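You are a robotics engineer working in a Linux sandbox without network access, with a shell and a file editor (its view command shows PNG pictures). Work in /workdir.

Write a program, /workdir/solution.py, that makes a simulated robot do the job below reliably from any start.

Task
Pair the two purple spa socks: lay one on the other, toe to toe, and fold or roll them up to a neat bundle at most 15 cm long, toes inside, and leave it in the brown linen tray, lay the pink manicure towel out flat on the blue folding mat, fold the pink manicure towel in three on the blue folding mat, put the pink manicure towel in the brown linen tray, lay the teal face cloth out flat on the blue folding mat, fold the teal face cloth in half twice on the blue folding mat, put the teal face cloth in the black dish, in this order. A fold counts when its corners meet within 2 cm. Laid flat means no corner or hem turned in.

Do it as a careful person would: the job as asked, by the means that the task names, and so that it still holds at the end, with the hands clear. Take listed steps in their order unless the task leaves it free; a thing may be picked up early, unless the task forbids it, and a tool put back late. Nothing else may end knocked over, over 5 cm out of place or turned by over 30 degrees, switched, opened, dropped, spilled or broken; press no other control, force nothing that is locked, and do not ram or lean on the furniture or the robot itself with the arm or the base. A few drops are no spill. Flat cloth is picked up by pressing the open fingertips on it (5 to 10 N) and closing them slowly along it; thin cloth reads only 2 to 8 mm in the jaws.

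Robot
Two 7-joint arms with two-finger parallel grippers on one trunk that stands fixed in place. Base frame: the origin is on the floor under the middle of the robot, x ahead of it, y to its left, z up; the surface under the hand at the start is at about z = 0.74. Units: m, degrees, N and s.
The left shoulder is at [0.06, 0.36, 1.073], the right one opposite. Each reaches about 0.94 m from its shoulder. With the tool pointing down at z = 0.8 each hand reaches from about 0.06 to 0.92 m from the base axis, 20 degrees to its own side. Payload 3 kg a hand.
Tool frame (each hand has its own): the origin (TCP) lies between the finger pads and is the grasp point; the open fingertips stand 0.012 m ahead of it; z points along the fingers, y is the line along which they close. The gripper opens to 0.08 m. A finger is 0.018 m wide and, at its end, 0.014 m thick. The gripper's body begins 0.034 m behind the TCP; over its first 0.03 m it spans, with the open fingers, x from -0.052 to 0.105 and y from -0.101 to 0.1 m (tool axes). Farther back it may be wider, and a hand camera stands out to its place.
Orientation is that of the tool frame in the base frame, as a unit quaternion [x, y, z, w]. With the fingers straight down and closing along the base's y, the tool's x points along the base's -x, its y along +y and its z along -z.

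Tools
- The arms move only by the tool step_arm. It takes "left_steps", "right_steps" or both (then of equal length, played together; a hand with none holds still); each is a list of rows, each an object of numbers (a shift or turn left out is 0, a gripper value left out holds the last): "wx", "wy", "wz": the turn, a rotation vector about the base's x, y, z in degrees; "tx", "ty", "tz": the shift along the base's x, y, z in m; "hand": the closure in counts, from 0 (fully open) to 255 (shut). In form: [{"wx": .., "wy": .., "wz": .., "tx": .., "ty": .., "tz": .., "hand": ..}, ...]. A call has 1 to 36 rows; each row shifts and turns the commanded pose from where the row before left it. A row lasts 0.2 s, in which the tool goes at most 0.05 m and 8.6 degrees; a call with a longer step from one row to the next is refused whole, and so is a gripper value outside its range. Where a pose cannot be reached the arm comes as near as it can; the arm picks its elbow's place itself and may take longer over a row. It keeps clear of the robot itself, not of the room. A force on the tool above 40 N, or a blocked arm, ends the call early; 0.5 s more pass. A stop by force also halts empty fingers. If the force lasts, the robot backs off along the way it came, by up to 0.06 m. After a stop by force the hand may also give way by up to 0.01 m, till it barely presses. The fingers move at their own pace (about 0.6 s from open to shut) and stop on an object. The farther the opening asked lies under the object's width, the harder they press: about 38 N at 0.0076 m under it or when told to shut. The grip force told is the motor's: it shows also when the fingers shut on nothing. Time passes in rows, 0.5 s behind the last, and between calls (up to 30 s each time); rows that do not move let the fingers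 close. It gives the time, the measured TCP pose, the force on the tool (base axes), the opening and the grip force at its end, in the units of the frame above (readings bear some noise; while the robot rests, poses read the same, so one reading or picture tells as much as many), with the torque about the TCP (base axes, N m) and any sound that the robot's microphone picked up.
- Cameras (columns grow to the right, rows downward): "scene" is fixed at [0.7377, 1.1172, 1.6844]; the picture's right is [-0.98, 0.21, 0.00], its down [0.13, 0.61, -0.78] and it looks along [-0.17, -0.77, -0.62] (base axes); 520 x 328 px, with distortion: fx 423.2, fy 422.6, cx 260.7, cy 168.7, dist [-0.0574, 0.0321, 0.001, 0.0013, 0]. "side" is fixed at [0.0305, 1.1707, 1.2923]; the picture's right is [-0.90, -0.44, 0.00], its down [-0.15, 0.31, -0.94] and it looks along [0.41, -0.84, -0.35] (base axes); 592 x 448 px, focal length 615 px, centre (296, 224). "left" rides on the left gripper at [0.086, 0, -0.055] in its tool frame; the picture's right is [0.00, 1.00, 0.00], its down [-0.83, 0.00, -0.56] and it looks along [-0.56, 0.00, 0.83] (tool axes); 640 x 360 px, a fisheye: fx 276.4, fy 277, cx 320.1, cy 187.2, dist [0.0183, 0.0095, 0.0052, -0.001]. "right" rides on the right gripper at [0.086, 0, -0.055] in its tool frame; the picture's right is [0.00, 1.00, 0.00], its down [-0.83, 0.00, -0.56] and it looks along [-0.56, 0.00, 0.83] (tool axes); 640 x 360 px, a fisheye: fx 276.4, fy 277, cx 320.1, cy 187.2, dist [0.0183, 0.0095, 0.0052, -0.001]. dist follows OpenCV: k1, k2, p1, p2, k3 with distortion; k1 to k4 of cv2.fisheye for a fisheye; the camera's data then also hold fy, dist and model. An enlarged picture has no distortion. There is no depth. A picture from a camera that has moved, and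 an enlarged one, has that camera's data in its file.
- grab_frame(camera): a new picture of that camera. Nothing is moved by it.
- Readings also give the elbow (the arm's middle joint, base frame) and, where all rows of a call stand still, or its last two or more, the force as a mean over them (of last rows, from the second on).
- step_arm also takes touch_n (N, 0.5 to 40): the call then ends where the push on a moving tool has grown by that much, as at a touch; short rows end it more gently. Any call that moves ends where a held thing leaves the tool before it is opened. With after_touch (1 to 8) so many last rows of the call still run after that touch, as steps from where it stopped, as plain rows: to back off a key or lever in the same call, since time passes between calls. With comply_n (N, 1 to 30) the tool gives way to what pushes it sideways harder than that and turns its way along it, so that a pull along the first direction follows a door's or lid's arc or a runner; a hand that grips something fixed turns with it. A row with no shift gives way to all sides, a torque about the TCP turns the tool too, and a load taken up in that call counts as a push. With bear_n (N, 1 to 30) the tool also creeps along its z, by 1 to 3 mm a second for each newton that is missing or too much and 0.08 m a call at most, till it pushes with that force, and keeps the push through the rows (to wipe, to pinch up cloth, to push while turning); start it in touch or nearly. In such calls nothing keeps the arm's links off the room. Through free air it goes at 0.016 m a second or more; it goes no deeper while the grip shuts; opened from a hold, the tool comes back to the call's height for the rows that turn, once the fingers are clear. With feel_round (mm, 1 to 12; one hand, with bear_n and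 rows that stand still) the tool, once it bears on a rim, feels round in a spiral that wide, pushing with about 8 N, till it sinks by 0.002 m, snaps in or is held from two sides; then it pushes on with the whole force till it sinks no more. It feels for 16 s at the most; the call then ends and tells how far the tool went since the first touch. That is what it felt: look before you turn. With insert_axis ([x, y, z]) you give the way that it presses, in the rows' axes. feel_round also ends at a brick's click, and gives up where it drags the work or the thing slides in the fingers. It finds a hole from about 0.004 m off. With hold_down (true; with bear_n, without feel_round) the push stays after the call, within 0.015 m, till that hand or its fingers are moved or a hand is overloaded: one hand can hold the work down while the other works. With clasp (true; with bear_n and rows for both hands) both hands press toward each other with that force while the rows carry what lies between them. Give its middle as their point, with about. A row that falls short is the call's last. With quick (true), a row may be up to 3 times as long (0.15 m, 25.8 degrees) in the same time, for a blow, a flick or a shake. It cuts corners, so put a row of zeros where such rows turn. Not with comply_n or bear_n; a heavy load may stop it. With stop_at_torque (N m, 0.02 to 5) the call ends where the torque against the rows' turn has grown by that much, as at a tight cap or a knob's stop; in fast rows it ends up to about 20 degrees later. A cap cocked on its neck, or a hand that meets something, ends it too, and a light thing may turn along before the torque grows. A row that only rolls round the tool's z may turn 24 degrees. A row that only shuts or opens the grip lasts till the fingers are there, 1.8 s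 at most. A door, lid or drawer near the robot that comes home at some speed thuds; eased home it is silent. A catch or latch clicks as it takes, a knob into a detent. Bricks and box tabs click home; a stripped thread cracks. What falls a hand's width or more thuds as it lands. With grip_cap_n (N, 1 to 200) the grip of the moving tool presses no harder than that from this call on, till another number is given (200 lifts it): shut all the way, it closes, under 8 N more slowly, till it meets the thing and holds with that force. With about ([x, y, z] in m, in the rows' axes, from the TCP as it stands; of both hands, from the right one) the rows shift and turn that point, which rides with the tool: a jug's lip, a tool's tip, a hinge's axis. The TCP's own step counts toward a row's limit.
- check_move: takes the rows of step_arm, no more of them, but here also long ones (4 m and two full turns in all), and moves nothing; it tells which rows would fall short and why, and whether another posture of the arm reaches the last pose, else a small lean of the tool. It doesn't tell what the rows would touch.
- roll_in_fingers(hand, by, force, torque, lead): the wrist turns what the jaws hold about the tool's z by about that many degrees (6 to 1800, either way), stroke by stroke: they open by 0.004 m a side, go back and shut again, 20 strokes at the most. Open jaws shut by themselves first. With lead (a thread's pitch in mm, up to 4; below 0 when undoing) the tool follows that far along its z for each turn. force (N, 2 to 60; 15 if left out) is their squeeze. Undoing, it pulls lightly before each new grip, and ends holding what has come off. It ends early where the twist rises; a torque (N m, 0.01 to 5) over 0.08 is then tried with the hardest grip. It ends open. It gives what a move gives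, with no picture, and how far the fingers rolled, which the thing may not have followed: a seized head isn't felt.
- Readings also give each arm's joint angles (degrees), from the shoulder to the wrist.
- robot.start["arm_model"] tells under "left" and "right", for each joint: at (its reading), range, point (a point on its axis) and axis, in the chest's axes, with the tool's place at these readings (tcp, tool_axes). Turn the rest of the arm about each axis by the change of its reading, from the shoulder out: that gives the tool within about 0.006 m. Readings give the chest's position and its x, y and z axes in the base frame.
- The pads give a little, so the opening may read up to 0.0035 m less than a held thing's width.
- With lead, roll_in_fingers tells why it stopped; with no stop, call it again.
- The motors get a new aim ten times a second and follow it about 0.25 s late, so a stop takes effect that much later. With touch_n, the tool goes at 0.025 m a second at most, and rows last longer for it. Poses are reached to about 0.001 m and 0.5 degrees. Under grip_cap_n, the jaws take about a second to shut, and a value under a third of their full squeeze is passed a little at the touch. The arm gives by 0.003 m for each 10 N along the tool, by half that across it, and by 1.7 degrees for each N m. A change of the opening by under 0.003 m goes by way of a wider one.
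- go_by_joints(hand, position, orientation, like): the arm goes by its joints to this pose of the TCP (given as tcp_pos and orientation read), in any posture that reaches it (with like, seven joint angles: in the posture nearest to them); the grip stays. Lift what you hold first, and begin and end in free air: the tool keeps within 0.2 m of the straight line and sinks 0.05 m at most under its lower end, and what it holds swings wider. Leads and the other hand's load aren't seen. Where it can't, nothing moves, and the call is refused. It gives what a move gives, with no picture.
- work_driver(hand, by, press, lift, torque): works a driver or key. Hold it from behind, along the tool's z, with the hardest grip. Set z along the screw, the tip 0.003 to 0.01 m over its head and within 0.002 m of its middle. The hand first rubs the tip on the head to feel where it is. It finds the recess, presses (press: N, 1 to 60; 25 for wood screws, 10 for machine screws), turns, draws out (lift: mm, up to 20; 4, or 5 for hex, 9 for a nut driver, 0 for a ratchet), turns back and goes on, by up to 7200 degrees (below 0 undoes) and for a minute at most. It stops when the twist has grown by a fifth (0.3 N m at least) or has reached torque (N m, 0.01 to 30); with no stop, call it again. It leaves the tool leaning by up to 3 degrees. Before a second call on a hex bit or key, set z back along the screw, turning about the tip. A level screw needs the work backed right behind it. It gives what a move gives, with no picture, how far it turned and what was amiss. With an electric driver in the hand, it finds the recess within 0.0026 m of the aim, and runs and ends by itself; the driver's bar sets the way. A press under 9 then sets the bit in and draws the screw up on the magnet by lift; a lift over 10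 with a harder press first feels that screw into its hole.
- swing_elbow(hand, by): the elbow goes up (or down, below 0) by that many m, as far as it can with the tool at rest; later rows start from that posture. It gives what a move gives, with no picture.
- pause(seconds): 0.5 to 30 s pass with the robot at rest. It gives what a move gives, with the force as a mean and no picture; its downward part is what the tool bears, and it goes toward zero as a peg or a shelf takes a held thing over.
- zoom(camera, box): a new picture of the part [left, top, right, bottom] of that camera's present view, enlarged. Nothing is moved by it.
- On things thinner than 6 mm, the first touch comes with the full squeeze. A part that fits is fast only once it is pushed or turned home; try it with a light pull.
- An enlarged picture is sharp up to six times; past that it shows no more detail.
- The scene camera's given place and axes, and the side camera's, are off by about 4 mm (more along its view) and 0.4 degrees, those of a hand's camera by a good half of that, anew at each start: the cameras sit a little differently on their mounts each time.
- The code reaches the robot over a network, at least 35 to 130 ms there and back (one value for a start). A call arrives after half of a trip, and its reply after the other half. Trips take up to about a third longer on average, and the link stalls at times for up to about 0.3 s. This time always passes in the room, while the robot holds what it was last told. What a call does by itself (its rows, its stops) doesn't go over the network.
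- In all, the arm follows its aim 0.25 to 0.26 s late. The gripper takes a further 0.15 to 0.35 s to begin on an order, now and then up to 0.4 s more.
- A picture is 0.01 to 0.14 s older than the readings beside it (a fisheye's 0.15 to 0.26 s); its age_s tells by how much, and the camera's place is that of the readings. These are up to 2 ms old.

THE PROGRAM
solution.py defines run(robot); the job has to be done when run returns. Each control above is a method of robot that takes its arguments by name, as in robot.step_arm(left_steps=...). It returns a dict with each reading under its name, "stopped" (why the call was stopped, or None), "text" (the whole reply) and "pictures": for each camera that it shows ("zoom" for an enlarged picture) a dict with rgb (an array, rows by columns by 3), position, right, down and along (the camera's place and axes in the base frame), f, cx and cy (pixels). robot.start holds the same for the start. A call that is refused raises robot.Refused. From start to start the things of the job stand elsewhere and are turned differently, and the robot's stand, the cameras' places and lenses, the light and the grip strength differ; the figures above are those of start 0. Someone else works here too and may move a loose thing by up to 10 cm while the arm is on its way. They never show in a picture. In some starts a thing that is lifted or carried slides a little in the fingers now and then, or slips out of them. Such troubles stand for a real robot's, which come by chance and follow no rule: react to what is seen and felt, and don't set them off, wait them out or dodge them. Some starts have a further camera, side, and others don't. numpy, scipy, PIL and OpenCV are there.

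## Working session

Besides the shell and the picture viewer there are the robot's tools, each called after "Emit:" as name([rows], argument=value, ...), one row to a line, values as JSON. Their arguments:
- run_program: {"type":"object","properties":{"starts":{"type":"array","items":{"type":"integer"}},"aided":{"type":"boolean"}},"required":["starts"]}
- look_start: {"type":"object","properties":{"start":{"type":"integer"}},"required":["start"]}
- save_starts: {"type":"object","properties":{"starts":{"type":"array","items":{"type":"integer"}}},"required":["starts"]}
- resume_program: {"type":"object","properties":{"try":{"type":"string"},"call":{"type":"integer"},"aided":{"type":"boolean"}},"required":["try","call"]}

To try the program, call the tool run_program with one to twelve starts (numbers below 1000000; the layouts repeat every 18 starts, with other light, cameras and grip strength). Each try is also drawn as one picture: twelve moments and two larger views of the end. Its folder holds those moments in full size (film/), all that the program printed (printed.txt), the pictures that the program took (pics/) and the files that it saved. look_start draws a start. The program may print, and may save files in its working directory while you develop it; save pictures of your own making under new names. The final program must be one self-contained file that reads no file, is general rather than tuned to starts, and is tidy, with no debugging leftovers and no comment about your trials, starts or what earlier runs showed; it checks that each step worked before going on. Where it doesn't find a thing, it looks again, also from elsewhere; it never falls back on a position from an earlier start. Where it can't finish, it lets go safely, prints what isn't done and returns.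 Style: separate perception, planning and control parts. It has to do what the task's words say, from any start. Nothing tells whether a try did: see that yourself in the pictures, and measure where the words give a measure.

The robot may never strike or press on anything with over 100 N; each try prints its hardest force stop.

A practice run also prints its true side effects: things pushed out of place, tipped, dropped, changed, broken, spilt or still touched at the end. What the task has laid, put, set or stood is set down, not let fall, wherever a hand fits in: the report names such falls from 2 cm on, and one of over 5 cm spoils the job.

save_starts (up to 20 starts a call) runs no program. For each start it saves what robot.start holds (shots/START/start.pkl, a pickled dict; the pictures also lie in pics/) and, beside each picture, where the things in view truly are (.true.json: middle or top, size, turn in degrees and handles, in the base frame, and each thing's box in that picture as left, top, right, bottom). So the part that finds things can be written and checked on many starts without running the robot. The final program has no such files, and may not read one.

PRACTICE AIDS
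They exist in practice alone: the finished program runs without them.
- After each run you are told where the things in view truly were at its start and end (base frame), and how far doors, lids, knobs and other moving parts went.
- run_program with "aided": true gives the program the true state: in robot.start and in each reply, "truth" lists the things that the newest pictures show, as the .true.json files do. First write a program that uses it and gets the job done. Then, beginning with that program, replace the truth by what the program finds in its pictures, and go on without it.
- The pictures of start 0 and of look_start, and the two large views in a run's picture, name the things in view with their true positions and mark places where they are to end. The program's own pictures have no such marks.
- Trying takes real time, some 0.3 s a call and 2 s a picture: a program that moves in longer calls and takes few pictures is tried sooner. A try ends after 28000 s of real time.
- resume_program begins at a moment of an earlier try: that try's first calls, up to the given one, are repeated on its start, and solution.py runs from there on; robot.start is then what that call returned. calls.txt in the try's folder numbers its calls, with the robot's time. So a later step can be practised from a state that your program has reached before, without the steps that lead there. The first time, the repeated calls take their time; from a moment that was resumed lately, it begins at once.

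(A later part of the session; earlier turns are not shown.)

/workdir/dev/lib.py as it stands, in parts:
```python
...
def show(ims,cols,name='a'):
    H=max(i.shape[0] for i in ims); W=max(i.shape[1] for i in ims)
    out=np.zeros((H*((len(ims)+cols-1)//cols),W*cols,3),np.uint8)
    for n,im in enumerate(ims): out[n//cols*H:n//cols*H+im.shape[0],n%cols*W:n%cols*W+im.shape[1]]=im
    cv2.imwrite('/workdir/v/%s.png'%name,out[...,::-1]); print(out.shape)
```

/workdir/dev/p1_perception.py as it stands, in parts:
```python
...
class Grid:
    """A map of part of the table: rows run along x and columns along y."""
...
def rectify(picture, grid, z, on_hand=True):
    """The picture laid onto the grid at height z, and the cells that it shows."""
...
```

```bash
cd /workdir/dev; ls -la; cat build.sh; cat p0_head.py; cat devlib.py
```

```text
total 116
drwxr-xr-x 2 agent agent  4096 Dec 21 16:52 .
drwxr-xr-x 9 agent agent  4096 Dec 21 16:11 ..
-rw-r--r-- 1 agent agent  4162 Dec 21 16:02 base0.py
-rwxr-xr-x 1 agent agent   196 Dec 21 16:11 build.sh
-rw-r--r-- 1 agent agent   559 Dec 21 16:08 cam.py
-rw-r--r-- 1 agent agent  2190 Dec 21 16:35 devlib.py
-rw-r--r-- 1 agent agent  1272 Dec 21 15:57 e1.py
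-rw-r--r-- 1 agent agent  2159 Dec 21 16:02 e2.py
-rw-r--r-- 1 agent agent  2290 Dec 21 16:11 e3.py
-rw-r--r-- 1 agent agent  4178 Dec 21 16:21 e4.py
-rw-r--r-- 1 agent agent  1603 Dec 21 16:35 e5.py
-rw-r--r-- 1 agent agent  1134 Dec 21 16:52 e6.py
-rw-r--r-- 1 agent agent   444 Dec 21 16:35 elook.py
-rw-r--r-- 1 agent agent   586 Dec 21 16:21 lib.py
-rw-r--r-- 1 agent agent   819 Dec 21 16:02 mont.py
-rw-r--r-- 1 agent agent  1617 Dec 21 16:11 p0_head.py
-rw-r--r-- 1 agent agent 10402 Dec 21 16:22 p1_perception.py
-rw-r--r-- 1 agent agent  5387 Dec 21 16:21 p2_planning.py
-rw-r--r-- 1 agent agent  5257 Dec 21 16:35 p3_control.py
-rw-r--r-- 1 agent agent  1239 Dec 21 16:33 rows.py
-rw-r--r-- 1 agent agent  1187 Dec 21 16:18 t1.py
-rw-r--r-- 1 agent agent   503 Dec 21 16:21 t2.py
-rw-r--r-- 1 agent agent     1 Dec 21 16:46 ticket
#!/bin/bash
cd /workdir/dev; cat p0_head.py devlib.py p1_perception.py p2_planning.py p3_control.py $(ls p4_job.py 2>/dev/null) "$@" > ../solution.py; python3 -m py_compile ../solution.py && date
"""Pairs and bundles two socks, and flattens, folds and stows a towel and a face cloth.

The file has four parts: perception (pictures to shapes on the table), planning (shapes to
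grips and paths), control (grips and paths to robot calls) and the job that ties them together.
Lengths are in metres and angles in degrees, in the base frame.
"""
from dataclasses import dataclass, replace

import cv2
import numpy as np
from scipy.spatial.transform import Rotation

cv2.setNumThreads(1)

HANDS = ("left", "right")
SIDE = {"left": 1.0, "right": -1.0}
OTHER = {"left": "right", "right": "left"}
SHOULDER = {"left": np.array([0.06, 0.36, 1.073]), "right": np.array([0.06, -0.36, 1.073])}
TABLE_Z = 0.74
MAT_Z = 0.743
FINGERTIP = 0.012           # how far the fingertips stand ahead of the TCP
FULL_OPENING = 0.08
CAMERA_IN_TOOL = np.array([0.086, 0.0, -0.055])
CAMERA_AXES_IN_TOOL = np.array([[0.0, 1.0, 0.0], [-0.8274, 0.0, -0.5617], [-0.5617, 0.0, 0.8274]])


def unit(v):
    v = np.asarray(v, float)
    return v / (np.linalg.norm(v) + 1e-12)


def dist(a, b):
    return float(np.linalg.norm(np.asarray(a, float) - np.asarray(b, float)))


def heading(v):
    return float(np.degrees(np.arctan2(v[1], v[0])))


def direction(angle):
    return np.array([np.cos(np.radians(angle)), np.sin(np.radians(angle))])


def perp(v):
    return np.array([-v[1], v[0]])


def cross(a, b):
    return a[..., 0] * b[..., 1] - a[..., 1] * b[..., 0]


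def wrap(angle, middle=0.0, period=360.0):
    return (angle - middle + period / 2) % period - period / 2 + middle


def at(xy, z):
    return np.array([xy[0], xy[1], z], float)


import os, time, pickle, traceback
_D={'n':0,'arms':None,'t0':time.time()}
def note(*a):
    ar=_D['arms']
    with open('log.txt','a') as f:
        print('[%.0f|%.0fs]'%(ar.state['clock'] if ar else 0,time.time()-_D['t0']),*a,file=f)
def keep(tag,rgb):
    _D['n']+=1; cv2.imwrite('m%03d_%s.png'%(_D['n'],tag),np.ascontiguousarray(rgb[...,::-1])); note('pic',_D['n'],tag)
def dump(tag,obj):
    _D['d']=_D.get('d',0)+1
    pickle.dump(obj,open('d%03d_%s.pkl'%(_D['d'],tag),'wb'))
def startno():
    import re
    return int(re.findall(r'start(\d+)',os.getcwd())[-1])
def spy(cam,P,rad,tag=None):
    ar=_D['arms']; P=np.array(P,float)
    if cam in HANDS:
        pts=P+rad*np.vstack([np.eye(3),-np.eye(3)]); keep(tag or cam,ar.close_picture(cam,pts)['rgb']); return
    if cam not in _D: _D[cam]=ar.wide_picture(cam)
    c=_D[cam]; u,v=project(c,P); a=c['f']*rad/dist(P,c['position']); H,W=c['rgb'].shape[:2]
    try: keep(tag or cam,ar.robot.zoom(camera=cam,box=[int(max(0,u-a)),int(max(0,v-a)),int(min(W,u+a)),int(min(H,v+a))])['pictures']['zoom']['rgb'])
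    except Exception as e: note('spy failed',e)
def truth(name):
    return [t for t in (_D['arms'].state.get('truth') or []) if name in t['name']]
np.set_printoptions(precision=4,suppress=True,linewidth=200)
def heat(h,lo,hi):
    im=cv2.applyColorMap(np.uint8(np.clip((np.nan_to_num(h,nan=lo)-lo)/(hi-lo),0,1)*255),cv2.COLORMAP_TURBO)[...,::-1].copy(); im[np.isnan(h)]=0; return im
def draw_cloth(cloth,corners=(),marks=()):
    im=cloth.rgb.copy(); g=cloth.shape.grid
    for c in corners:
        p=tuple(int(v) for v in g.to_cell(c.point)); cv2.circle(im,p,3,(255,255,0),1)
        cv2.putText(im,'%d/%d/%d'%(100*c.likeness,c.angle,1000*(c.height-MAT_Z)),(p[0]-25,p[1]-6),0,0.42,(255,255,255),1)
    for m in marks: cv2.circle(im,tuple(int(v) for v in g.to_cell(m[:2])),7,(0,255,0),2)
    h=cv2.resize(heat(cloth.heights,0.74,0.78),None,fx=1/3,fy=1/3,interpolation=cv2.INTER_AREA); im[:h.shape[0],:h.shape[1]][h.any(2)]=h[h.any(2)]
    return im
def ticket():
    import fcntl
    with open('/workdir/dev/ticket','r+') as f:
        fcntl.flock(f,fcntl.LOCK_EX); n=int(f.read() or 0); f.seek(0); f.write(str(n+1)); return n
```

```bash
cd /workdir/dev; cat p1_perception.py
```

```text
# ======================================================================== perception

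# Hue range, least saturation and least brightness of each coloured thing.
COLOURS = {
    "purple": (243, 305, 0.18, 0.10),
    "pink": (312, 372, 0.14, 0.20),
    "teal": (155, 196, 0.36, 0.08),
    "blue": (208, 236, 0.27, 0.12),
    "brown": (13, 33, 0.24, 0.12),
}


def project(picture, points):
    """Pixel columns and rows at which a picture shows base-frame points."""
    d = points - picture["position"]
    x, y, z = d @ picture["right"], d @ picture["down"], d @ picture["along"]
    k = picture.get("dist")
    if picture.get("model") == "fisheye":
        r = np.hypot(x, y) + 1e-9
        t = np.arctan2(r, z)
        t2 = t * t
        scale = t * (1 + t2 * (k[0] + t2 * (k[1] + t2 * (k[2] + t2 * k[3])))) / r
        u, v = x * scale, y * scale
    else:
        z = np.maximum(z, 1e-3)
        u, v = x / z, y / z
        if k is not None:
            r2 = u * u + v * v
            scale = 1 + r2 * (k[0] + r2 * (k[1] + r2 * k[4]))
            u, v = (u * scale + 2 * k[2] * u * v + k[3] * (r2 + 2 * u * u),
                    v * scale + k[2] * (r2 + 2 * v * v) + 2 * k[3] * u * v)
    return u * picture["f"] + picture["cx"], v * picture.get("fy", picture["f"]) + picture["cy"]


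def clear_of_fingers(picture, points):
    """Which points a hand camera sees past its own open fingers."""
    d = points - picture["position"]
    x, y, z = d @ picture["right"], d @ picture["down"], d @ picture["along"]
    return (z > 0.3 * np.abs(x)) & ((y < 0.24 * z) | ((np.abs(x) < 0.3 * z) & (y < 0.6 * z)))


class Grid:
    """A map of part of the table: rows run along x and columns along y."""

    def __init__(self, middle, half, cell):
        self.cell = cell
        self.origin = np.asarray(middle, float)[:2] - half
        self.shape = tuple(int(n) for n in np.round(2 * np.ones(2) * half / cell))

    def points(self, z):
        rows, cols = np.indices(self.shape, dtype=np.float32)
        return np.dstack([self.origin[0] + rows * self.cell, self.origin[1] + cols * self.cell, z + 0 * rows])

    def to_world(self, col_row):
        return np.asarray(col_row, float)[..., ::-1] * self.cell + self.origin

    def to_cell(self, xy):
        return ((np.asarray(xy, float) - self.origin) / self.cell)[..., ::-1]

    def sample(self, layer, xy):
        cells = np.round(self.to_cell(xy)).astype(int)
        return layer[np.clip(cells[..., 1], 0, self.shape[0] - 1), np.clip(cells[..., 0], 0, self.shape[1] - 1)]


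def rectify(picture, grid, z, on_hand=True):
    """The picture laid onto the grid at height z, and the cells that it shows."""
    points = grid.points(z)
    u, v = project(picture, points)
    rows, cols = picture["rgb"].shape[:2]
    seen = (u >= 0) & (u <= cols - 1) & (v >= 0) & (v <= rows - 1)
    if on_hand:
        seen &= clear_of_fingers(picture, points)
    rgb = cv2.remap(picture["rgb"], u.astype(np.float32), v.astype(np.float32), cv2.INTER_LINEAR)
    return rgb, seen


def colour_mask(rgb, colour):
    hue, sat, val = cv2.split(cv2.cvtColor(cv2.GaussianBlur(rgb, (3, 3), 0).astype(np.float32) / 255,
                                           cv2.COLOR_RGB2HSV))
    low, high, least_sat, least_val = COLOURS[colour]
    return ((hue - low) % 360 <= high - low) & (sat >= least_sat) & (val >= least_val)


def disc(radius):
    return cv2.getStructuringElement(cv2.MORPH_ELLIPSE, (2 * radius + 1, 2 * radius + 1))


def blobs(mask, grid, least_area):
    """Filled connected parts of a mask, the largest first."""
    mask = cv2.morphologyEx(mask.astype(np.uint8), cv2.MORPH_OPEN, disc(1))
    mask = cv2.morphologyEx(mask, cv2.MORPH_CLOSE, disc(1))
    contours = cv2.findContours(mask, cv2.RETR_EXTERNAL, cv2.CHAIN_APPROX_NONE)[0]
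    shapes = [Shape(grid, c) for c in contours if cv2.contourArea(c) * grid.cell ** 2 >= least_area]
    return sorted(shapes, key=lambda shape: -shape.area)


class Shape:
    """The outline of a thing seen from above, with its tightest rectangle."""

    def __init__(self, grid, contour):
        self.grid = grid
        self.mask = cv2.drawContours(np.zeros(grid.shape, np.uint8), [contour], -1, 1, -1)
        moments = cv2.moments(contour)
        self.area = moments["m00"] * grid.cell ** 2
        self.middle = grid.to_world([moments["m10"] / moments["m00"], moments["m01"] / moments["m00"]])
        outline = grid.to_world(contour[:, 0])
        if cross(outline, np.roll(outline, -1, 0)).sum() < 0:
            outline = outline[::-1]
        self.outline = resample(outline, 0.001)
        self.box = grid.to_world(cv2.boxPoints(cv2.minAreaRect(contour)))
        a, b = self.box[1] - self.box[0], self.box[2] - self.box[1]
        a, b = sorted((a, b), key=lambda side: -np.linalg.norm(side))
        self.length, self.width, self.axis = np.linalg.norm(a), np.linalg.norm(b), unit(a)
        self.centre = self.box.mean(0)


def resample(loop, step):
    """A closed line smoothed a little and cut into equal steps."""
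    loop = sum(np.roll(loop, k, 0) for k in (-1, 0, 1)) / 3
    loop = np.vstack([loop, loop[:1]])
    run = np.r_[0, np.cumsum(np.linalg.norm(np.diff(loop, axis=0), axis=1))]
    s = np.arange(0, run[-1], step)
    return np.c_[np.interp(s, run, loop[:, 0]), np.interp(s, run, loop[:, 1])]


def grain(rgb, mask):
    """The fine pattern of the cloth inside the mask, free of its outline and of the lighting."""
    weight = cv2.erode(mask.astype(np.uint8), disc(1)).astype(np.float32)
    light = np.log(rgb.astype(np.float32).sum(2) + 30)
    fine, coarse = (cv2.GaussianBlur(light * weight, (0, 0), s) / (cv2.GaussianBlur(weight, (0, 0), s) + 1e-4)
                    for s in (0.7, 3.0))
    return np.tanh((fine - coarse) / 0.04) * weight


class Cloth:
    """A cloth seen from two places: its outline, and how high its top lies at each point."""

    def __init__(self, shape, rgb, eye, z, heights):
        self.shape, self.rgb, self.eye, self.z, self.heights = shape, rgb, eye, z, heights

    def height_near(self, xy, radius=0.008):
        col, row = np.round(self.shape.grid.to_cell(xy)).astype(int)
        n = int(radius / self.shape.grid.cell)
        patch = self.heights[max(row - n, 0):row + n + 1, max(col - n, 0):col + n + 1]
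        return float(np.nanmedian(patch)) if np.isfinite(patch).any() else self.z

    def true_place(self, xy, z):
        """Where a point of the map really is if it lies at height z."""
        return self.eye[:2] + (xy - self.eye[:2]) * (self.eye[2] - z) / (self.eye[2] - self.z)


def stereo_heights(grid, z, eyes, patterns, levels):
    """For each cell of the first view, the level at which the second view agrees with it best."""
    def blur(a):
        return cv2.GaussianBlur(a, (0, 0), 3.0)

    costs = []
    for level in levels:
        first, second = ((eye[2] - level) / (eye[2] - z) for eye in eyes)
        a, b = (grid.to_cell(eye[:2]) for eye in eyes)
        shift = b + (a * (1 - first) - b) / second
        warp = np.float32([[first / second, 0, shift[0]], [0, first / second, shift[1]]])
        moved = cv2.warpAffine(patterns[1], warp, grid.shape[::-1], flags=cv2.INTER_LINEAR | cv2.WARP_INVERSE_MAP)
        costs.append(blur((patterns[0] - moved) ** 2) / (blur(patterns[0] ** 2 + moved ** 2) + 1e-4))
    costs = np.array(costs)
    best = np.clip(costs.argmin(0), 1, len(levels) - 2)
    below, here, above = (np.take_along_axis(costs, (best + k)[None], 0)[0] for k in (-1, 0, 1))
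    between = np.clip(0.5 * (below - above) / (below + above - 2 * here + 1e-6), -1, 1)
    return np.where(here < 0.45, levels[best] + between * (levels[1] - levels[0]), np.nan)


def see_cloth(pictures, grid, z, colour):
    """The largest cloth of that colour in a pair of pictures, or None."""
    views = [rectify(picture, grid, z) for picture in pictures]
    masks = [colour_mask(rgb, colour) & seen for rgb, seen in views]
    shapes = blobs(masks[0], grid, 0.003)
    if not shapes:
        return None
    eyes = [picture["position"] for picture in pictures]
    patterns = [grain(rgb, mask) for (rgb, _), mask in zip(views, masks)]
    heights = stereo_heights(grid, z, eyes, patterns, np.arange(TABLE_Z - 0.008, TABLE_Z + 0.08, 0.002))
    heights[shapes[0].mask == 0] = np.nan
    return Cloth(shapes[0], views[0][0], eyes[0], z, heights)


@dataclass
class Corner:
    """A point of the outline that may be a corner of the cloth."""
    point: np.ndarray
    edges: tuple        # unit vectors along the outline, ahead and behind
    angle: float
    height: float
    likeness: float     # 0 to 1: square, sharp, straight-edged and lying low

    @property
    def inward(self):
        return unit(self.edges[0] + self.edges[1])


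def fit_line(points):
    middle = points.mean(0)
    _, spread, axes = np.linalg.svd(points - middle, full_matrices=False)
    along = axes[0] * np.sign(axes[0] @ (points[-1] - points[0]))
    return middle, along, spread[1] / np.sqrt(len(points))


def meet(p, u, q, v):
    return p + u * cross(q - p, v) / cross(u, v)


def turn_between(a, b):
    return np.degrees(np.arctan2(cross(a, b), (a * b).sum(-1)))


def find_corners(cloth):
    """The jutting points of a cloth's outline, rated by how much they look like its corners."""
    outline = cloth.shape.outline
    count = len(outline)
    angles = turn_between(np.roll(outline, -14, 0) - outline, np.roll(outline, 14, 0) - outline) % 360
    corners, taken = [], []
    for i in np.argsort(angles):
        if angles[i] > 140:
            break
        if any(min(abs(i - j), count - abs(i - j)) < 18 for j in taken):
            continue
        taken.append(i)
        (p, u, bend_u), (q, v, bend_v) = (fit_line(outline[(i + sign * np.arange(4, 24)) % count]) for sign in (1, -1))
        angle = turn_between(u, v) % 360
        if not 5 < angle < 160:
            continue
        tip = meet(p, u, q, v)
        blunt = np.linalg.norm(outline - tip, axis=1).min()
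        point = tip if blunt < 0.004 else outline[i]
        height = cloth.height_near(point + 0.014 * unit(u + v))
        doubt = (((angle - 93) / 14) ** 2 + (max(0, blunt - 0.0012) / 0.0015) ** 2
                 + ((bend_u + bend_v) / 0.0012) ** 2 + min(2.0, (max(0, height - MAT_Z - 0.009) / 0.010) ** 2))
        corners.append(Corner(cloth.true_place(point, height), (u, v), angle, height, float(np.exp(-doubt / 2))))
    return corners
```

```bash
cd /workdir/dev; cat p2_planning.py; cat p3_control.py
```

```text
# ======================================================================== planning

ROW_TIME = 0.2
LONGEST_STRETCH = 0.695
YAW_MIDDLE = {"left": -75.0, "right": 75.0}     # the middle of each wrist's range


@dataclass(frozen=True, eq=False)
class Pose:
    """A hand's place. Yaw is where its back faces (the camera is on the opposite side) and
    the jaws close across that; pitch swings the fingers that way and roll to the left of it."""
    position: np.ndarray
    yaw: float = 0.0
    pitch: float = 0.0
    roll: float = 0.0

    @property
    def rotation(self):
        return (Rotation.from_euler("ZYX", [self.yaw, -self.pitch, self.roll], degrees=True)
                * Rotation.from_quat([0, 1, 0, 0]))

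    @staticmethod
    def of(position, rotation, hand):
        yaw, pitch, roll = (rotation * Rotation.from_quat([0, 1, 0, 0])).as_euler("ZYX", degrees=True)
        return Pose(position, wrap(yaw, YAW_MIDDLE[hand]), -pitch, roll)

    def raised(self, by):
        return replace(self, position=self.position + [0, 0, by])

    def at_height(self, z):
        return replace(self, position=at(self.position, z))

    def moved_to(self, xy, z=None):
        return replace(self, position=at(xy, self.position[2] if z is None else z))

    def as_vector(self):
        return np.r_[self.position, self.yaw, self.pitch, self.roll]


def interpolate(paths, step, turn=8.2):
    """Cut the hands' paths into equally many rows that keep to the step limits."""
    count = max(len(path) for path in paths.values())
    ways = {hand: np.array([p.as_vector() for p in path + path[-1:] * (count - len(path))])
            for hand, path in paths.items()}
    effort = np.full(count - 1, 1e-6)
    for way in ways.values():
        legs = np.diff(way, axis=0)
        effort = np.maximum.reduce([effort, np.linalg.norm(legs[:, :3], axis=1) / step,
                                    np.linalg.norm(legs[:, 3:], axis=1) / turn])
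    run = np.r_[0, np.cumsum(effort)]
    marks = np.linspace(0, run[-1], int(np.ceil(run[-1])) + 1)[1:]
    return {hand: [Pose(v[:3], *v[3:]) for v in np.array([np.interp(marks, run, column) for column in way.T]).T]
            for hand, way in ways.items()}


def rest_pose(hand):
    return Pose(np.array([0.40, 0.46 * SIDE[hand], 1.08]), -30 * SIDE[hand])


def stretch(hand, pose):
    """How far the wrist has to be from the shoulder for this pose."""
    along = pose.rotation.apply([0, 0, 1])
    flange = pose.position - 0.207 * along - SHOULDER[hand]
    axial = flange @ along
    return float(np.hypot(axial, np.linalg.norm(flange - axial * along) - 0.088))


def within_reach(hand, pose):
    """The pose, with the fingers leaning away from the shoulder as far as it takes to reach it."""
    away = direction(heading(pose.position - SHOULDER[hand]) - pose.yaw)
    for lean in range(0, 36, 2):
        leaning = replace(pose, pitch=pose.pitch + lean * away[0],
                          roll=float(np.clip(pose.roll + lean * away[1], -14, 14)))
        if stretch(hand, leaning) <= LONGEST_STRETCH:
            break
    return leaning


def view_poses(hand, target, height, baseline=0.10):
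    """Two poses side by side from which a hand's camera looks down on a place past its fingers."""
    for back in np.arange(0, 0.4, 0.02):
        tilted = Pose(np.zeros(3), 0.0, np.degrees(np.arctan2(back, height)) - 24)
        camera = at(target - np.array([back, 0]), TABLE_Z + height) - tilted.rotation.apply(CAMERA_IN_TOOL)
        poses = [replace(tilted, position=camera + [0, y * SIDE[hand], 0]) for y in (baseline, 0)]
        if all(stretch(hand, pose) <= LONGEST_STRETCH for pose in poses):
            break
    return poses


def yaw_for_closing(hand, closing):
    """The yaw nearest the wrist's middle at which the jaws close along this direction."""
    return wrap(heading(closing) + 90, 0.7 * YAW_MIDDLE[hand], 180)


@dataclass(frozen=True)
class Linen:
    name: str
    colour: str
    length: float
    width: float

    @property
    def diagonal(self):
        return float(np.hypot(self.length, self.width))


TOWEL = Linen("pink manicure towel", "pink", 0.36, 0.24)
FACE_CLOTH = Linen("teal face cloth", "teal", 0.26, 0.26)


def best_hem(corners, linen):
    """The two corners most likely to end one hem, that hem's length and how likely it is."""
    best = (None, None, 0.0, 0.0)
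    for i, a in enumerate(corners):
        for b in corners[:i]:
            span = b.point - a.point
            aims = [min(abs(turn_between(edge, towards)) for edge in corner.edges)
                    for corner, towards in ((a, span), (b, -span))]
            for side in {linen.length, linen.width}:
                excess = np.linalg.norm(span) - side
                doubt = (excess / (0.010 if excess > 0 else 0.035)) ** 2 + sum(min(aim / 22, 1.8) ** 2 for aim in aims)
                sure, unsure = sorted((a.likeness, b.likeness), reverse=True)
                score = np.exp(-doubt / 2) * sure * (0.3 + 0.7 * unsure)
                if score > best[3]:
                    best = (a, b, side, float(score))
    return best


def facing_poses(a, b, z):
    """Both hands back to back on two points, the jaws closing across the line between them."""
    if a[1] < b[1]:
        a, b = b, a
    yaw = heading(b - a)
    return {"left": Pose(at(a, z), wrap(yaw, -90)), "right": Pose(at(b, z), wrap(yaw, -90) + 180)}


# ======================================================================== control

MOST_ROWS = 36


class Arms:
    """Moves the two hands through poses and works their grippers."""

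    def __init__(self, robot):
        self.robot = robot
        self.state = dict(robot.start)
        self.lenses = {hand: robot.start.get("pictures", {}).get(hand) or self.wide_picture(hand) for hand in HANDS}
        _D["arms"] = self  # DEV

    def position(self, hand):
        return np.array(self.state[hand + "_tcp_pos"], float)

    def rotation(self, hand):
        return Rotation.from_quat(self.state[hand + "_orientation"])

    def opening(self, hand):
        return self.state[hand + "_opening"]

    def push(self, hand):
        return self.state[hand + "_wrist_force"][2]

    def holds(self, hand):
        return 0.0009 < self.opening(hand) < 0.04

    def pose(self, hand):
        """The pose that the arm is told to hold: where it is, less what it gives under a push."""
        give = 0.0003 * self.push(hand) if self.push(hand) > 2.5 else 0.0
        return Pose.of(self.position(hand) - [0, 0, give], self.rotation(hand), hand)

    def _step(self, rows, **options):
        reply = self.robot.step_arm(**{hand + "_steps": r for hand, r in rows.items()}, **options)
        self.state.update(reply)
        if reply["stopped"]: note("stopped:", reply["stopped"][:110])  # DEV
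        return not reply["stopped"]

    def move(self, paths, speed=0.24, opening=None, settle=0, **options):
        """Take each hand through its poses, in step with the other; True if all arrive."""
        paths = {hand: [self.pose(hand)] + (p if isinstance(p, list) else [p]) for hand, p in paths.items()}
        rows = {hand: rows_along([paths[hand][0]] + track) + [{}] * settle
                for hand, track in interpolate(paths, speed * ROW_TIME).items()}
        if opening is not None:
            for hand in rows:
                rows[hand][0]["hand"] = closure(opening)
        for first in range(0, len(next(iter(rows.values()))), MOST_ROWS):
            if not self._step({hand: r[first:first + MOST_ROWS] for hand, r in rows.items()}, **options):
                return False

        def arrived():
            return all(dist(self.position(hand), path[-1].position) < 0.008 for hand, path in paths.items())

        if not arrived():
            self._step({hand: [{}] * 2 for hand in paths})
            note("lag", {h: (self.position(h) - p[-1].position).round(3) for h, p in paths.items()}, {h: (p[-1].as_vector().round(2), round(stretch(h, p[-1]), 3)) for h, p in paths.items()})  # DEV
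        return arrived()

    def lift(self, hands, by, **options):
        return self.move({hand: self.pose(hand).raised(by) for hand in hands}, **options)

    def _jaw_rows(self, hand, opening, rows):
        return [{"hand": closure(o)} for o in np.linspace(self.opening(hand), opening, rows + 1)[1:]]

    def set_opening(self, hands, opening, rows=1, **options):
        self._step({hand: self._jaw_rows(hand, opening, rows) for hand in hands}, **options)

    def press(self, hands, force):
        """Creep down till the fingertips bear on what lies under them."""
        for _ in range(4):
            self._step({hand: [{}] * 3 for hand in hands}, bear_n=force)
            if all(self.push(hand) > 0.6 * force for hand in hands):
                return True
        return False

    def pinch(self, hands, force=7.0, rows=4):
        """Press the open fingertips on the cloth and close them along it."""
        self.press(hands, force)
        before = {h: (float(self.position(h)[2]), self.push(h)) for h in hands}  # DEV
        self.set_opening(hands, 0.0, rows, bear_n=force)
        note("pinch", {h: (before[h], float(self.position(h)[2]), self.opening(h), self.push(h)) for h in hands})  # DEV
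        return all(self.holds(hand) for hand in hands)

    def wide_picture(self, camera):
        return self.robot.grab_frame(camera=camera)["pictures"][camera]

    def close_picture(self, hand, points):
        """An enlarged picture from a hand's camera that takes in these points."""
        position, rotation = self.position(hand), self.rotation(hand)
        axes = rotation.apply(CAMERA_AXES_IN_TOOL)
        lens = dict(self.lenses[hand], position=position + rotation.apply(CAMERA_IN_TOOL),
                    right=axes[0], down=axes[1], along=axes[2])
        u, v = project(lens, points)
        rows, cols = lens["rgb"].shape[:2]
        box = [int(np.clip(u.min(), 0, cols - 40)), int(np.clip(v.min(), 0, rows - 40)),
               int(np.clip(u.max(), 40, cols)), int(np.clip(v.max(), 40, rows))]
        return self.robot.zoom(camera=hand, box=box)["pictures"]["zoom"]


def closure(opening):
    return int(round(255 * np.clip(1 - opening / FULL_OPENING, 0, 1)))


def rows_along(poses):
    """The shifts and turns that lead from each pose to the next."""
    rows = []
    for before, after in zip(poses, poses[1:]):
        step = np.r_[after.position - before.position, (after.rotation * before.rotation.inv()).as_rotvec(degrees=True)]
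        step[3:] *= min(1.0, 8.55 / (np.linalg.norm(step[3:]) + 1e-9))
        rows.append(dict(zip(("tx", "ty", "tz", "wx", "wy", "wz"), map(float, step))))
    return rows
```

```bash
cd /workdir/dev; cat elook.py; cat e4.py; cat lib.py; cat mont.py; cat rows.py
```

```text
def look(arms,hand,c,half,col,height=0.42,z=0.748):
    g=Grid(c,np.array(half),0.001); pics=[]
    pts=g.points(z); pts=np.vstack([pts[0,::20],pts[-1,::20],pts[::20,0],pts[::20,-1]])
    for P in view_poses(hand,c,height):
        arms.move({hand:P,OTHER[hand]:rest_pose(OTHER[hand])},opening=0.08,settle=3)
        pics.append(arms.close_picture(hand,pts))
    pics=pics[::-1]
    dump(col,(pics,c,half,z))
    return see_cloth(pics,g,z,col)
def look(arms,hand,c,half,col,height=0.42,z=0.748):
    g=Grid(c,np.array(half),0.001); pics=[]
    pts=g.points(z); pts=np.vstack([pts[0,::20],pts[-1,::20],pts[::20,0],pts[::20,-1]])
    for P in view_poses(hand,c,height):
        arms.move({hand:P,OTHER[hand]:rest_pose(OTHER[hand])},opening=0.08,settle=3)
        pics.append(arms.close_picture(hand,pts))
    pics=pics[::-1]
    dump(col,(pics,c,half,z))
    return see_cloth(pics,g,z,col)
def hang_lay(arms,hand,linen,corner,mat,surf):
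    sg=SIDE[hand]
    q=corner.point+corner.inward*0.022; P=within_reach(hand,Pose(at(q,corner.height+0.018),yaw_for_closing(hand,corner.inward)))
    arms.move({hand:[within_reach(hand,P.at_height(0.88)),P]},opening=0.05)
    if not arms.pinch([hand],settle=5):
        arms.set_opening([hand],0.04); arms.lift([hand],0.1); return
    L=linen.diagonal; end=0.21 if hand=='left' else 0.18
    top=Pose(at(mat+[0,(end-L-0.03)*sg],0.74+L+0.03),-60*sg)
    arms.move({hand:[within_reach(hand,arms.pose[hand].at_height(1.0)),top]})
    arms.move({hand:[top.moved_to(mat+[0,(end-L+0.02)*sg],0.74+L-0.04),top.moved_to(mat+[0,(end-0.05)*sg],0.79),top.moved_to(mat+[0,end*sg],0.763)]},speed=0.2)
    arms.set_opening([hand],0.04); arms.lift([hand],0.08)
def two_lay(arms,linen,cloth,a,b,side,mat,V):
    pts=[]
    u=unit(b.point-a.point); v=perp(u)*np.sign(perp(u)@(cloth.shape.middle-a.point))
    for c,t in((a,u),(b,-u)):
        e=sorted(c.edges,key=lambda e:-e@t)
        pts.append(c.point+(e[0]*0.016+e[1]*V['mid'] if c.likeness>0.3 else c.inward*0.022))
    P=facing_poses(*pts,max(a.height,b.height)+0.018)
    arms.move({h:[P[h].at_height(0.87),P[h]] for h in HANDS},opening=V['w'])
    if not arms.pinch(HANDS,force=V['f'],settle=4,rows=V['rows']):
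        spy('left',arms.position('left'),0.04,'miss')
        arms.set_opening(HANDS,0.04); arms.lift(HANDS,0.1); return
    hang=linen.length+linen.width-side; span=side-0.034
    now=P['left'].yaw; cur=(P['left'].position+P['right'].position)[:2]/2
    if linen.length==linen.width: yaw=min((-180,-90,0),key=lambda y:abs(y-now)-20*(y==-90))
    elif side==linen.length: yaw=-90
    else: yaw=0 if now>-90 else -180
    d=-direction(heading(v)+yaw-now)
    def pair(m,z,s=span): return {'left':Pose(at(m-direction(yaw)*s/2,z),yaw),'right':Pose(at(m+direction(yaw)*s/2,z),yaw+180)}
    T=mat-d*hang/2; E=mat+d*(hang/2-0.015)
    way=[{h:arms.pose[h].at_height(0.74+hang*0.7) for h in HANDS},pair(T-d*0.04,0.74+hang+0.06)]
    arms.move({h:[w[h] for w in way] for h in HANDS},settle=2)
    spy('scene',at(T,0.74+hang/2),0.28,'hang')
    way=[pair(T+d*0.02,0.74+hang-0.03),pair(E-d*0.04,0.785),pair(E,0.759)]
    arms.move({h:[w[h] for w in way] for h in HANDS},speed=0.16)
    note('laid',[(arms.opening(h),arms.state[h+'_wrist_force']) for h in HANDS],yaw,d)
    arms.set_opening(HANDS,0.045); arms.lift(HANDS,0.08)
def run(robot):
    arms=Arms(robot); s=startno()
    linen=(TOWEL,FACE_CLOTH)[s%2]; col=linen.colour
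    V=[dict(w=0.04,mid=0.016,f=7,rows=3),dict(w=0.03,mid=0.011,f=7,rows=3),dict(w=0.03,mid=0.028,f=7,rows=3)][s//2%3]; note(V)
    hand='left' if col=='pink' else 'right'
    mat=np.array(truth('mat')[0]['top'][:2]); c=np.array(truth(col)[0]['centre'][:2])
    for it in range(3):
        cl=look(arms,hand,c,(0.16,0.17),col,0.34,0.755)
        if cl is None: break
        C=find_corners(cl); k=max([t for t in C if t.point[0]<c[0]+0.03],key=lambda t:t.likeness+0.3*(t.angle<110)+0.1*np.random.rand())
        keep('heap',draw_cloth(cl,C,[k.point])); hang_lay(arms,hand,linen,k,mat,0.74)
        if arms.position(hand)[0]<mat[0]+0.05: break
    for it in range(4):
        cl=look(arms,hand,mat,(0.2,0.27),col); C=find_corners(cl); a,b,side,sc=best_hem(C,linen)
        note('shape %.3f %.3f area %.4f'%(cl.shape.length,cl.shape.width,cl.shape.area),'hem',side,sc)
        if it==3: keep('end',draw_cloth(cl,C)); break
        if sc>0.04:
            keep('two',draw_cloth(cl,C,[a.point,b.point])); two_lay(arms,linen,cl,a,b,side,mat,V)
        else:
            k=max(C,key=lambda t:t.likeness); keep('one',draw_cloth(cl,C,[k.point])); hang_lay(arms,'left' if k.point[1]>mat[1]-0.1 else 'right',linen,k,mat,0.743)
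import os
exec(''.join(open('/workdir/dev/'+f).read() for f in ['p0_head.py','devlib.py','p1_perception.py','p2_planning.py','p3_control.py']+(['p4_job.py'] if os.path.exists('/workdir/dev/p4_job.py') else [])))
import glob
def note(*a): print(*a)
def show(ims,cols,name='a'):
    H=max(i.shape[0] for i in ims); W=max(i.shape[1] for i in ims)
    out=np.zeros((H*((len(ims)+cols-1)//cols),W*cols,3),np.uint8)
    for n,im in enumerate(ims): out[n//cols*H:n//cols*H+im.shape[0],n%cols*W:n%cols*W+im.shape[1]]=im
    cv2.imwrite('/workdir/v/%s.png'%name,out[...,::-1]); print(out.shape)
import sys,glob,cv2,numpy as np,os
# usage: mont.py cols size pattern...
cols,size=int(sys.argv[1]),int(sys.argv[2]); fs=[]
for p in sys.argv[3:]: fs+=sorted(glob.glob(p))
ims=[]
for f in fs:
    im=cv2.imread(f); k=size/max(im.shape[:2]); im=cv2.resize(im,None,fx=k,fy=k,interpolation=cv2.INTER_AREA)
    ims.append((im,f))
H=max(i.shape[0] for i,_ in ims); W=max(i.shape[1] for i,_ in ims)
out=np.zeros((H*((len(ims)+cols-1)//cols),W*cols,3),np.uint8)
for n,(im,f) in enumerate(ims):
    y,x=n//cols*H,n%cols*W; out[y:y+im.shape[0],x:x+im.shape[1]]=im
    lab=os.path.basename(os.path.dirname(f)).replace('start','s')+' '+os.path.basename(f)[:-4]
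    cv2.putText(out,lab,(x+3,y+13),0,0.42,(0,0,0),3); cv2.putText(out,lab,(x+3,y+13),0,0.42,(0,255,255),1)
cv2.imwrite('/workdir/v/a.png',out); print(len(ims),out.shape)
import sys,glob,cv2,numpy as np,os,re
# usage: rows.py size runglob tagregex [maxcols]
size=int(sys.argv[1]); rows=[]; mc=int(sys.argv[4]) if len(sys.argv)>4 else 1900//size
for d in sorted(sum((glob.glob('/workdir/runs/'+g) for g in sys.argv[2].split(',')),[]),key=lambda d:(d.split('_')[0],int(re.findall(r'start(\d+)',d)[0]))):
    ims=[]
    for f in sorted(glob.glob(d+'/m*.png')):
        if not re.search(sys.argv[3],os.path.basename(f)): continue
        im=cv2.imread(f); k=min(size/im.shape[1],size*0.76/im.shape[0]); im=cv2.resize(im,None,fx=k,fy=k,interpolation=cv2.INTER_AREA)
        o=np.zeros((int(size*0.76)+1,size,3),np.uint8); o[:im.shape[0],:im.shape[1]]=im
        lab=re.findall(r'start(\d+)',d)[0]+' '+os.path.basename(f)[1:-4].lstrip('0')
        cv2.putText(o,lab,(3,o.shape[0]-5),0,0.42,(0,0,0),3); cv2.putText(o,lab,(3,o.shape[0]-5),0,0.42,(0,255,255),1); ims.append(o)
    if ims: rows.append(ims)
out=[]; cur=[]
for ims in rows:
    if cur and len(cur)+len(ims)>mc: out.append(cur); cur=[]
    cur+=ims
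    while len(cur)>mc: out.append(cur[:mc]); cur=cur[mc:]
out.append(cur); n=max(map(len,out))
a=np.vstack([np.hstack(r+[r[0]*0]*(n-len(r))) for r in out]); cv2.imwrite('/workdir/v/a.png',a); print(a.shape)
```

View /workdir/start0/pics/000_scene.png

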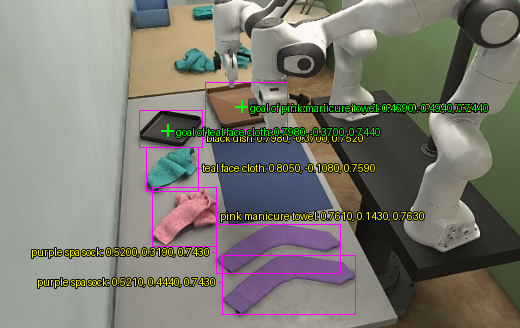

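```bash
cd /workdir; ls shots/0 shots/0/pics; cat shots/0/pics/000_scene.true.json | python3 -m json.tool | head -150 | tr -d ' \n'; ls runs | sed 's/_start.*//' | uniq -c
```

```text
shots/0:
pics
start.pkl

shots/0/pics:
000_left.json
000_left.png
000_left.true.json
000_right.json
000_right.png
000_right.true.json
000_scene.json
000_scene.png
000_scene.true.json
000_side.json
000_side.png
000_side.true.json
{"time_s":0.0,"things":[{"name":"brownlinentray","top":[0.469,-0.494,0.744],"size":[0.274,0.304],"yaw":6.0},{"name":"purplespasock","centre":[0.521,0.444,0.743],"corners":[[0.362,0.427,0.746],[0.708,0.47,0.743],[0.67,0.528,0.747],[0.347,0.481,0.745]],"top_z":0.752,"box":[222,255,355,314]},{"name":"purplespasock","centre":[0.52,0.319,0.743],"corners":[[0.36,0.31,0.745],[0.707,0.335,0.743],[0.673,0.395,0.747],[0.348,0.365,0.745]],"top_z":0.752,"box":[216,224,340,273]},{"name":"pinkmanicuretowel","centre":[0.761,0.143,0.763],"corners":[[0.702,0.048,0.75],[0.88,0.208,0.752],[0.844,0.254,0.743],[0.69,0.196,0.746]],"top_z":0.807,"box":[152,187,216,246]},{"name":"bluefoldingmat","top":[0.48,-0.03,0.743],"size":[0.48,0.34],"yaw":-90.0},{"name":"tealfacecloth","centre":[0.805,-0.108,0.759],"corners":[[0.799,      1 002
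      4 003
     12 004
     12 005
      1 006
      1 007
      6 008
```

```bash
cd /workdir; cat > dev/t3.py <<'E'
exec(open('/workdir/dev/lib.py').read())
import json
ims=[]
for s in range(18):
    st=pickle.load(open(f'/workdir/shots/{s}/start.pkl','rb'))
    T=json.load(open(f'/workdir/shots/{s}/pics/000_scene.true.json'))['things']
    S=[t for t in T if 'sock' in t['name']]
    mat=[t for t in T if 'mat' in t['name']][0]; tray=[t for t in T if 'tray' in t['name']]; dish=[t for t in T if 'dish' in t['name']]
    print(s,mat['top'][:2],mat['yaw'],[x['centre'][:2] for x in S],[(t['top'][:2],t['yaw']) for t in tray+dish])
    c=np.mean([x['centre'][:2] for x in S],0)
    g=Grid(c,np.array([0.22,0.17]),0.001)
    rgb,seen=rectify(st['pictures']['scene'],g,0.742,False)
    ims.append(rgb)
show(ims[:12],6)
E
python3 dev/t3.py
```

```text
Traceback (most recent call last):
  File "/workdir/dev/t3.py", line 9, in <module>
    print(s,mat['top'][:2],mat['yaw'],[x['centre'][:2] for x in S],[(t['top'][:2],t['yaw']) for t in tray+dish])
                                                                     ~^^^^^^^
KeyError: 'top'
```

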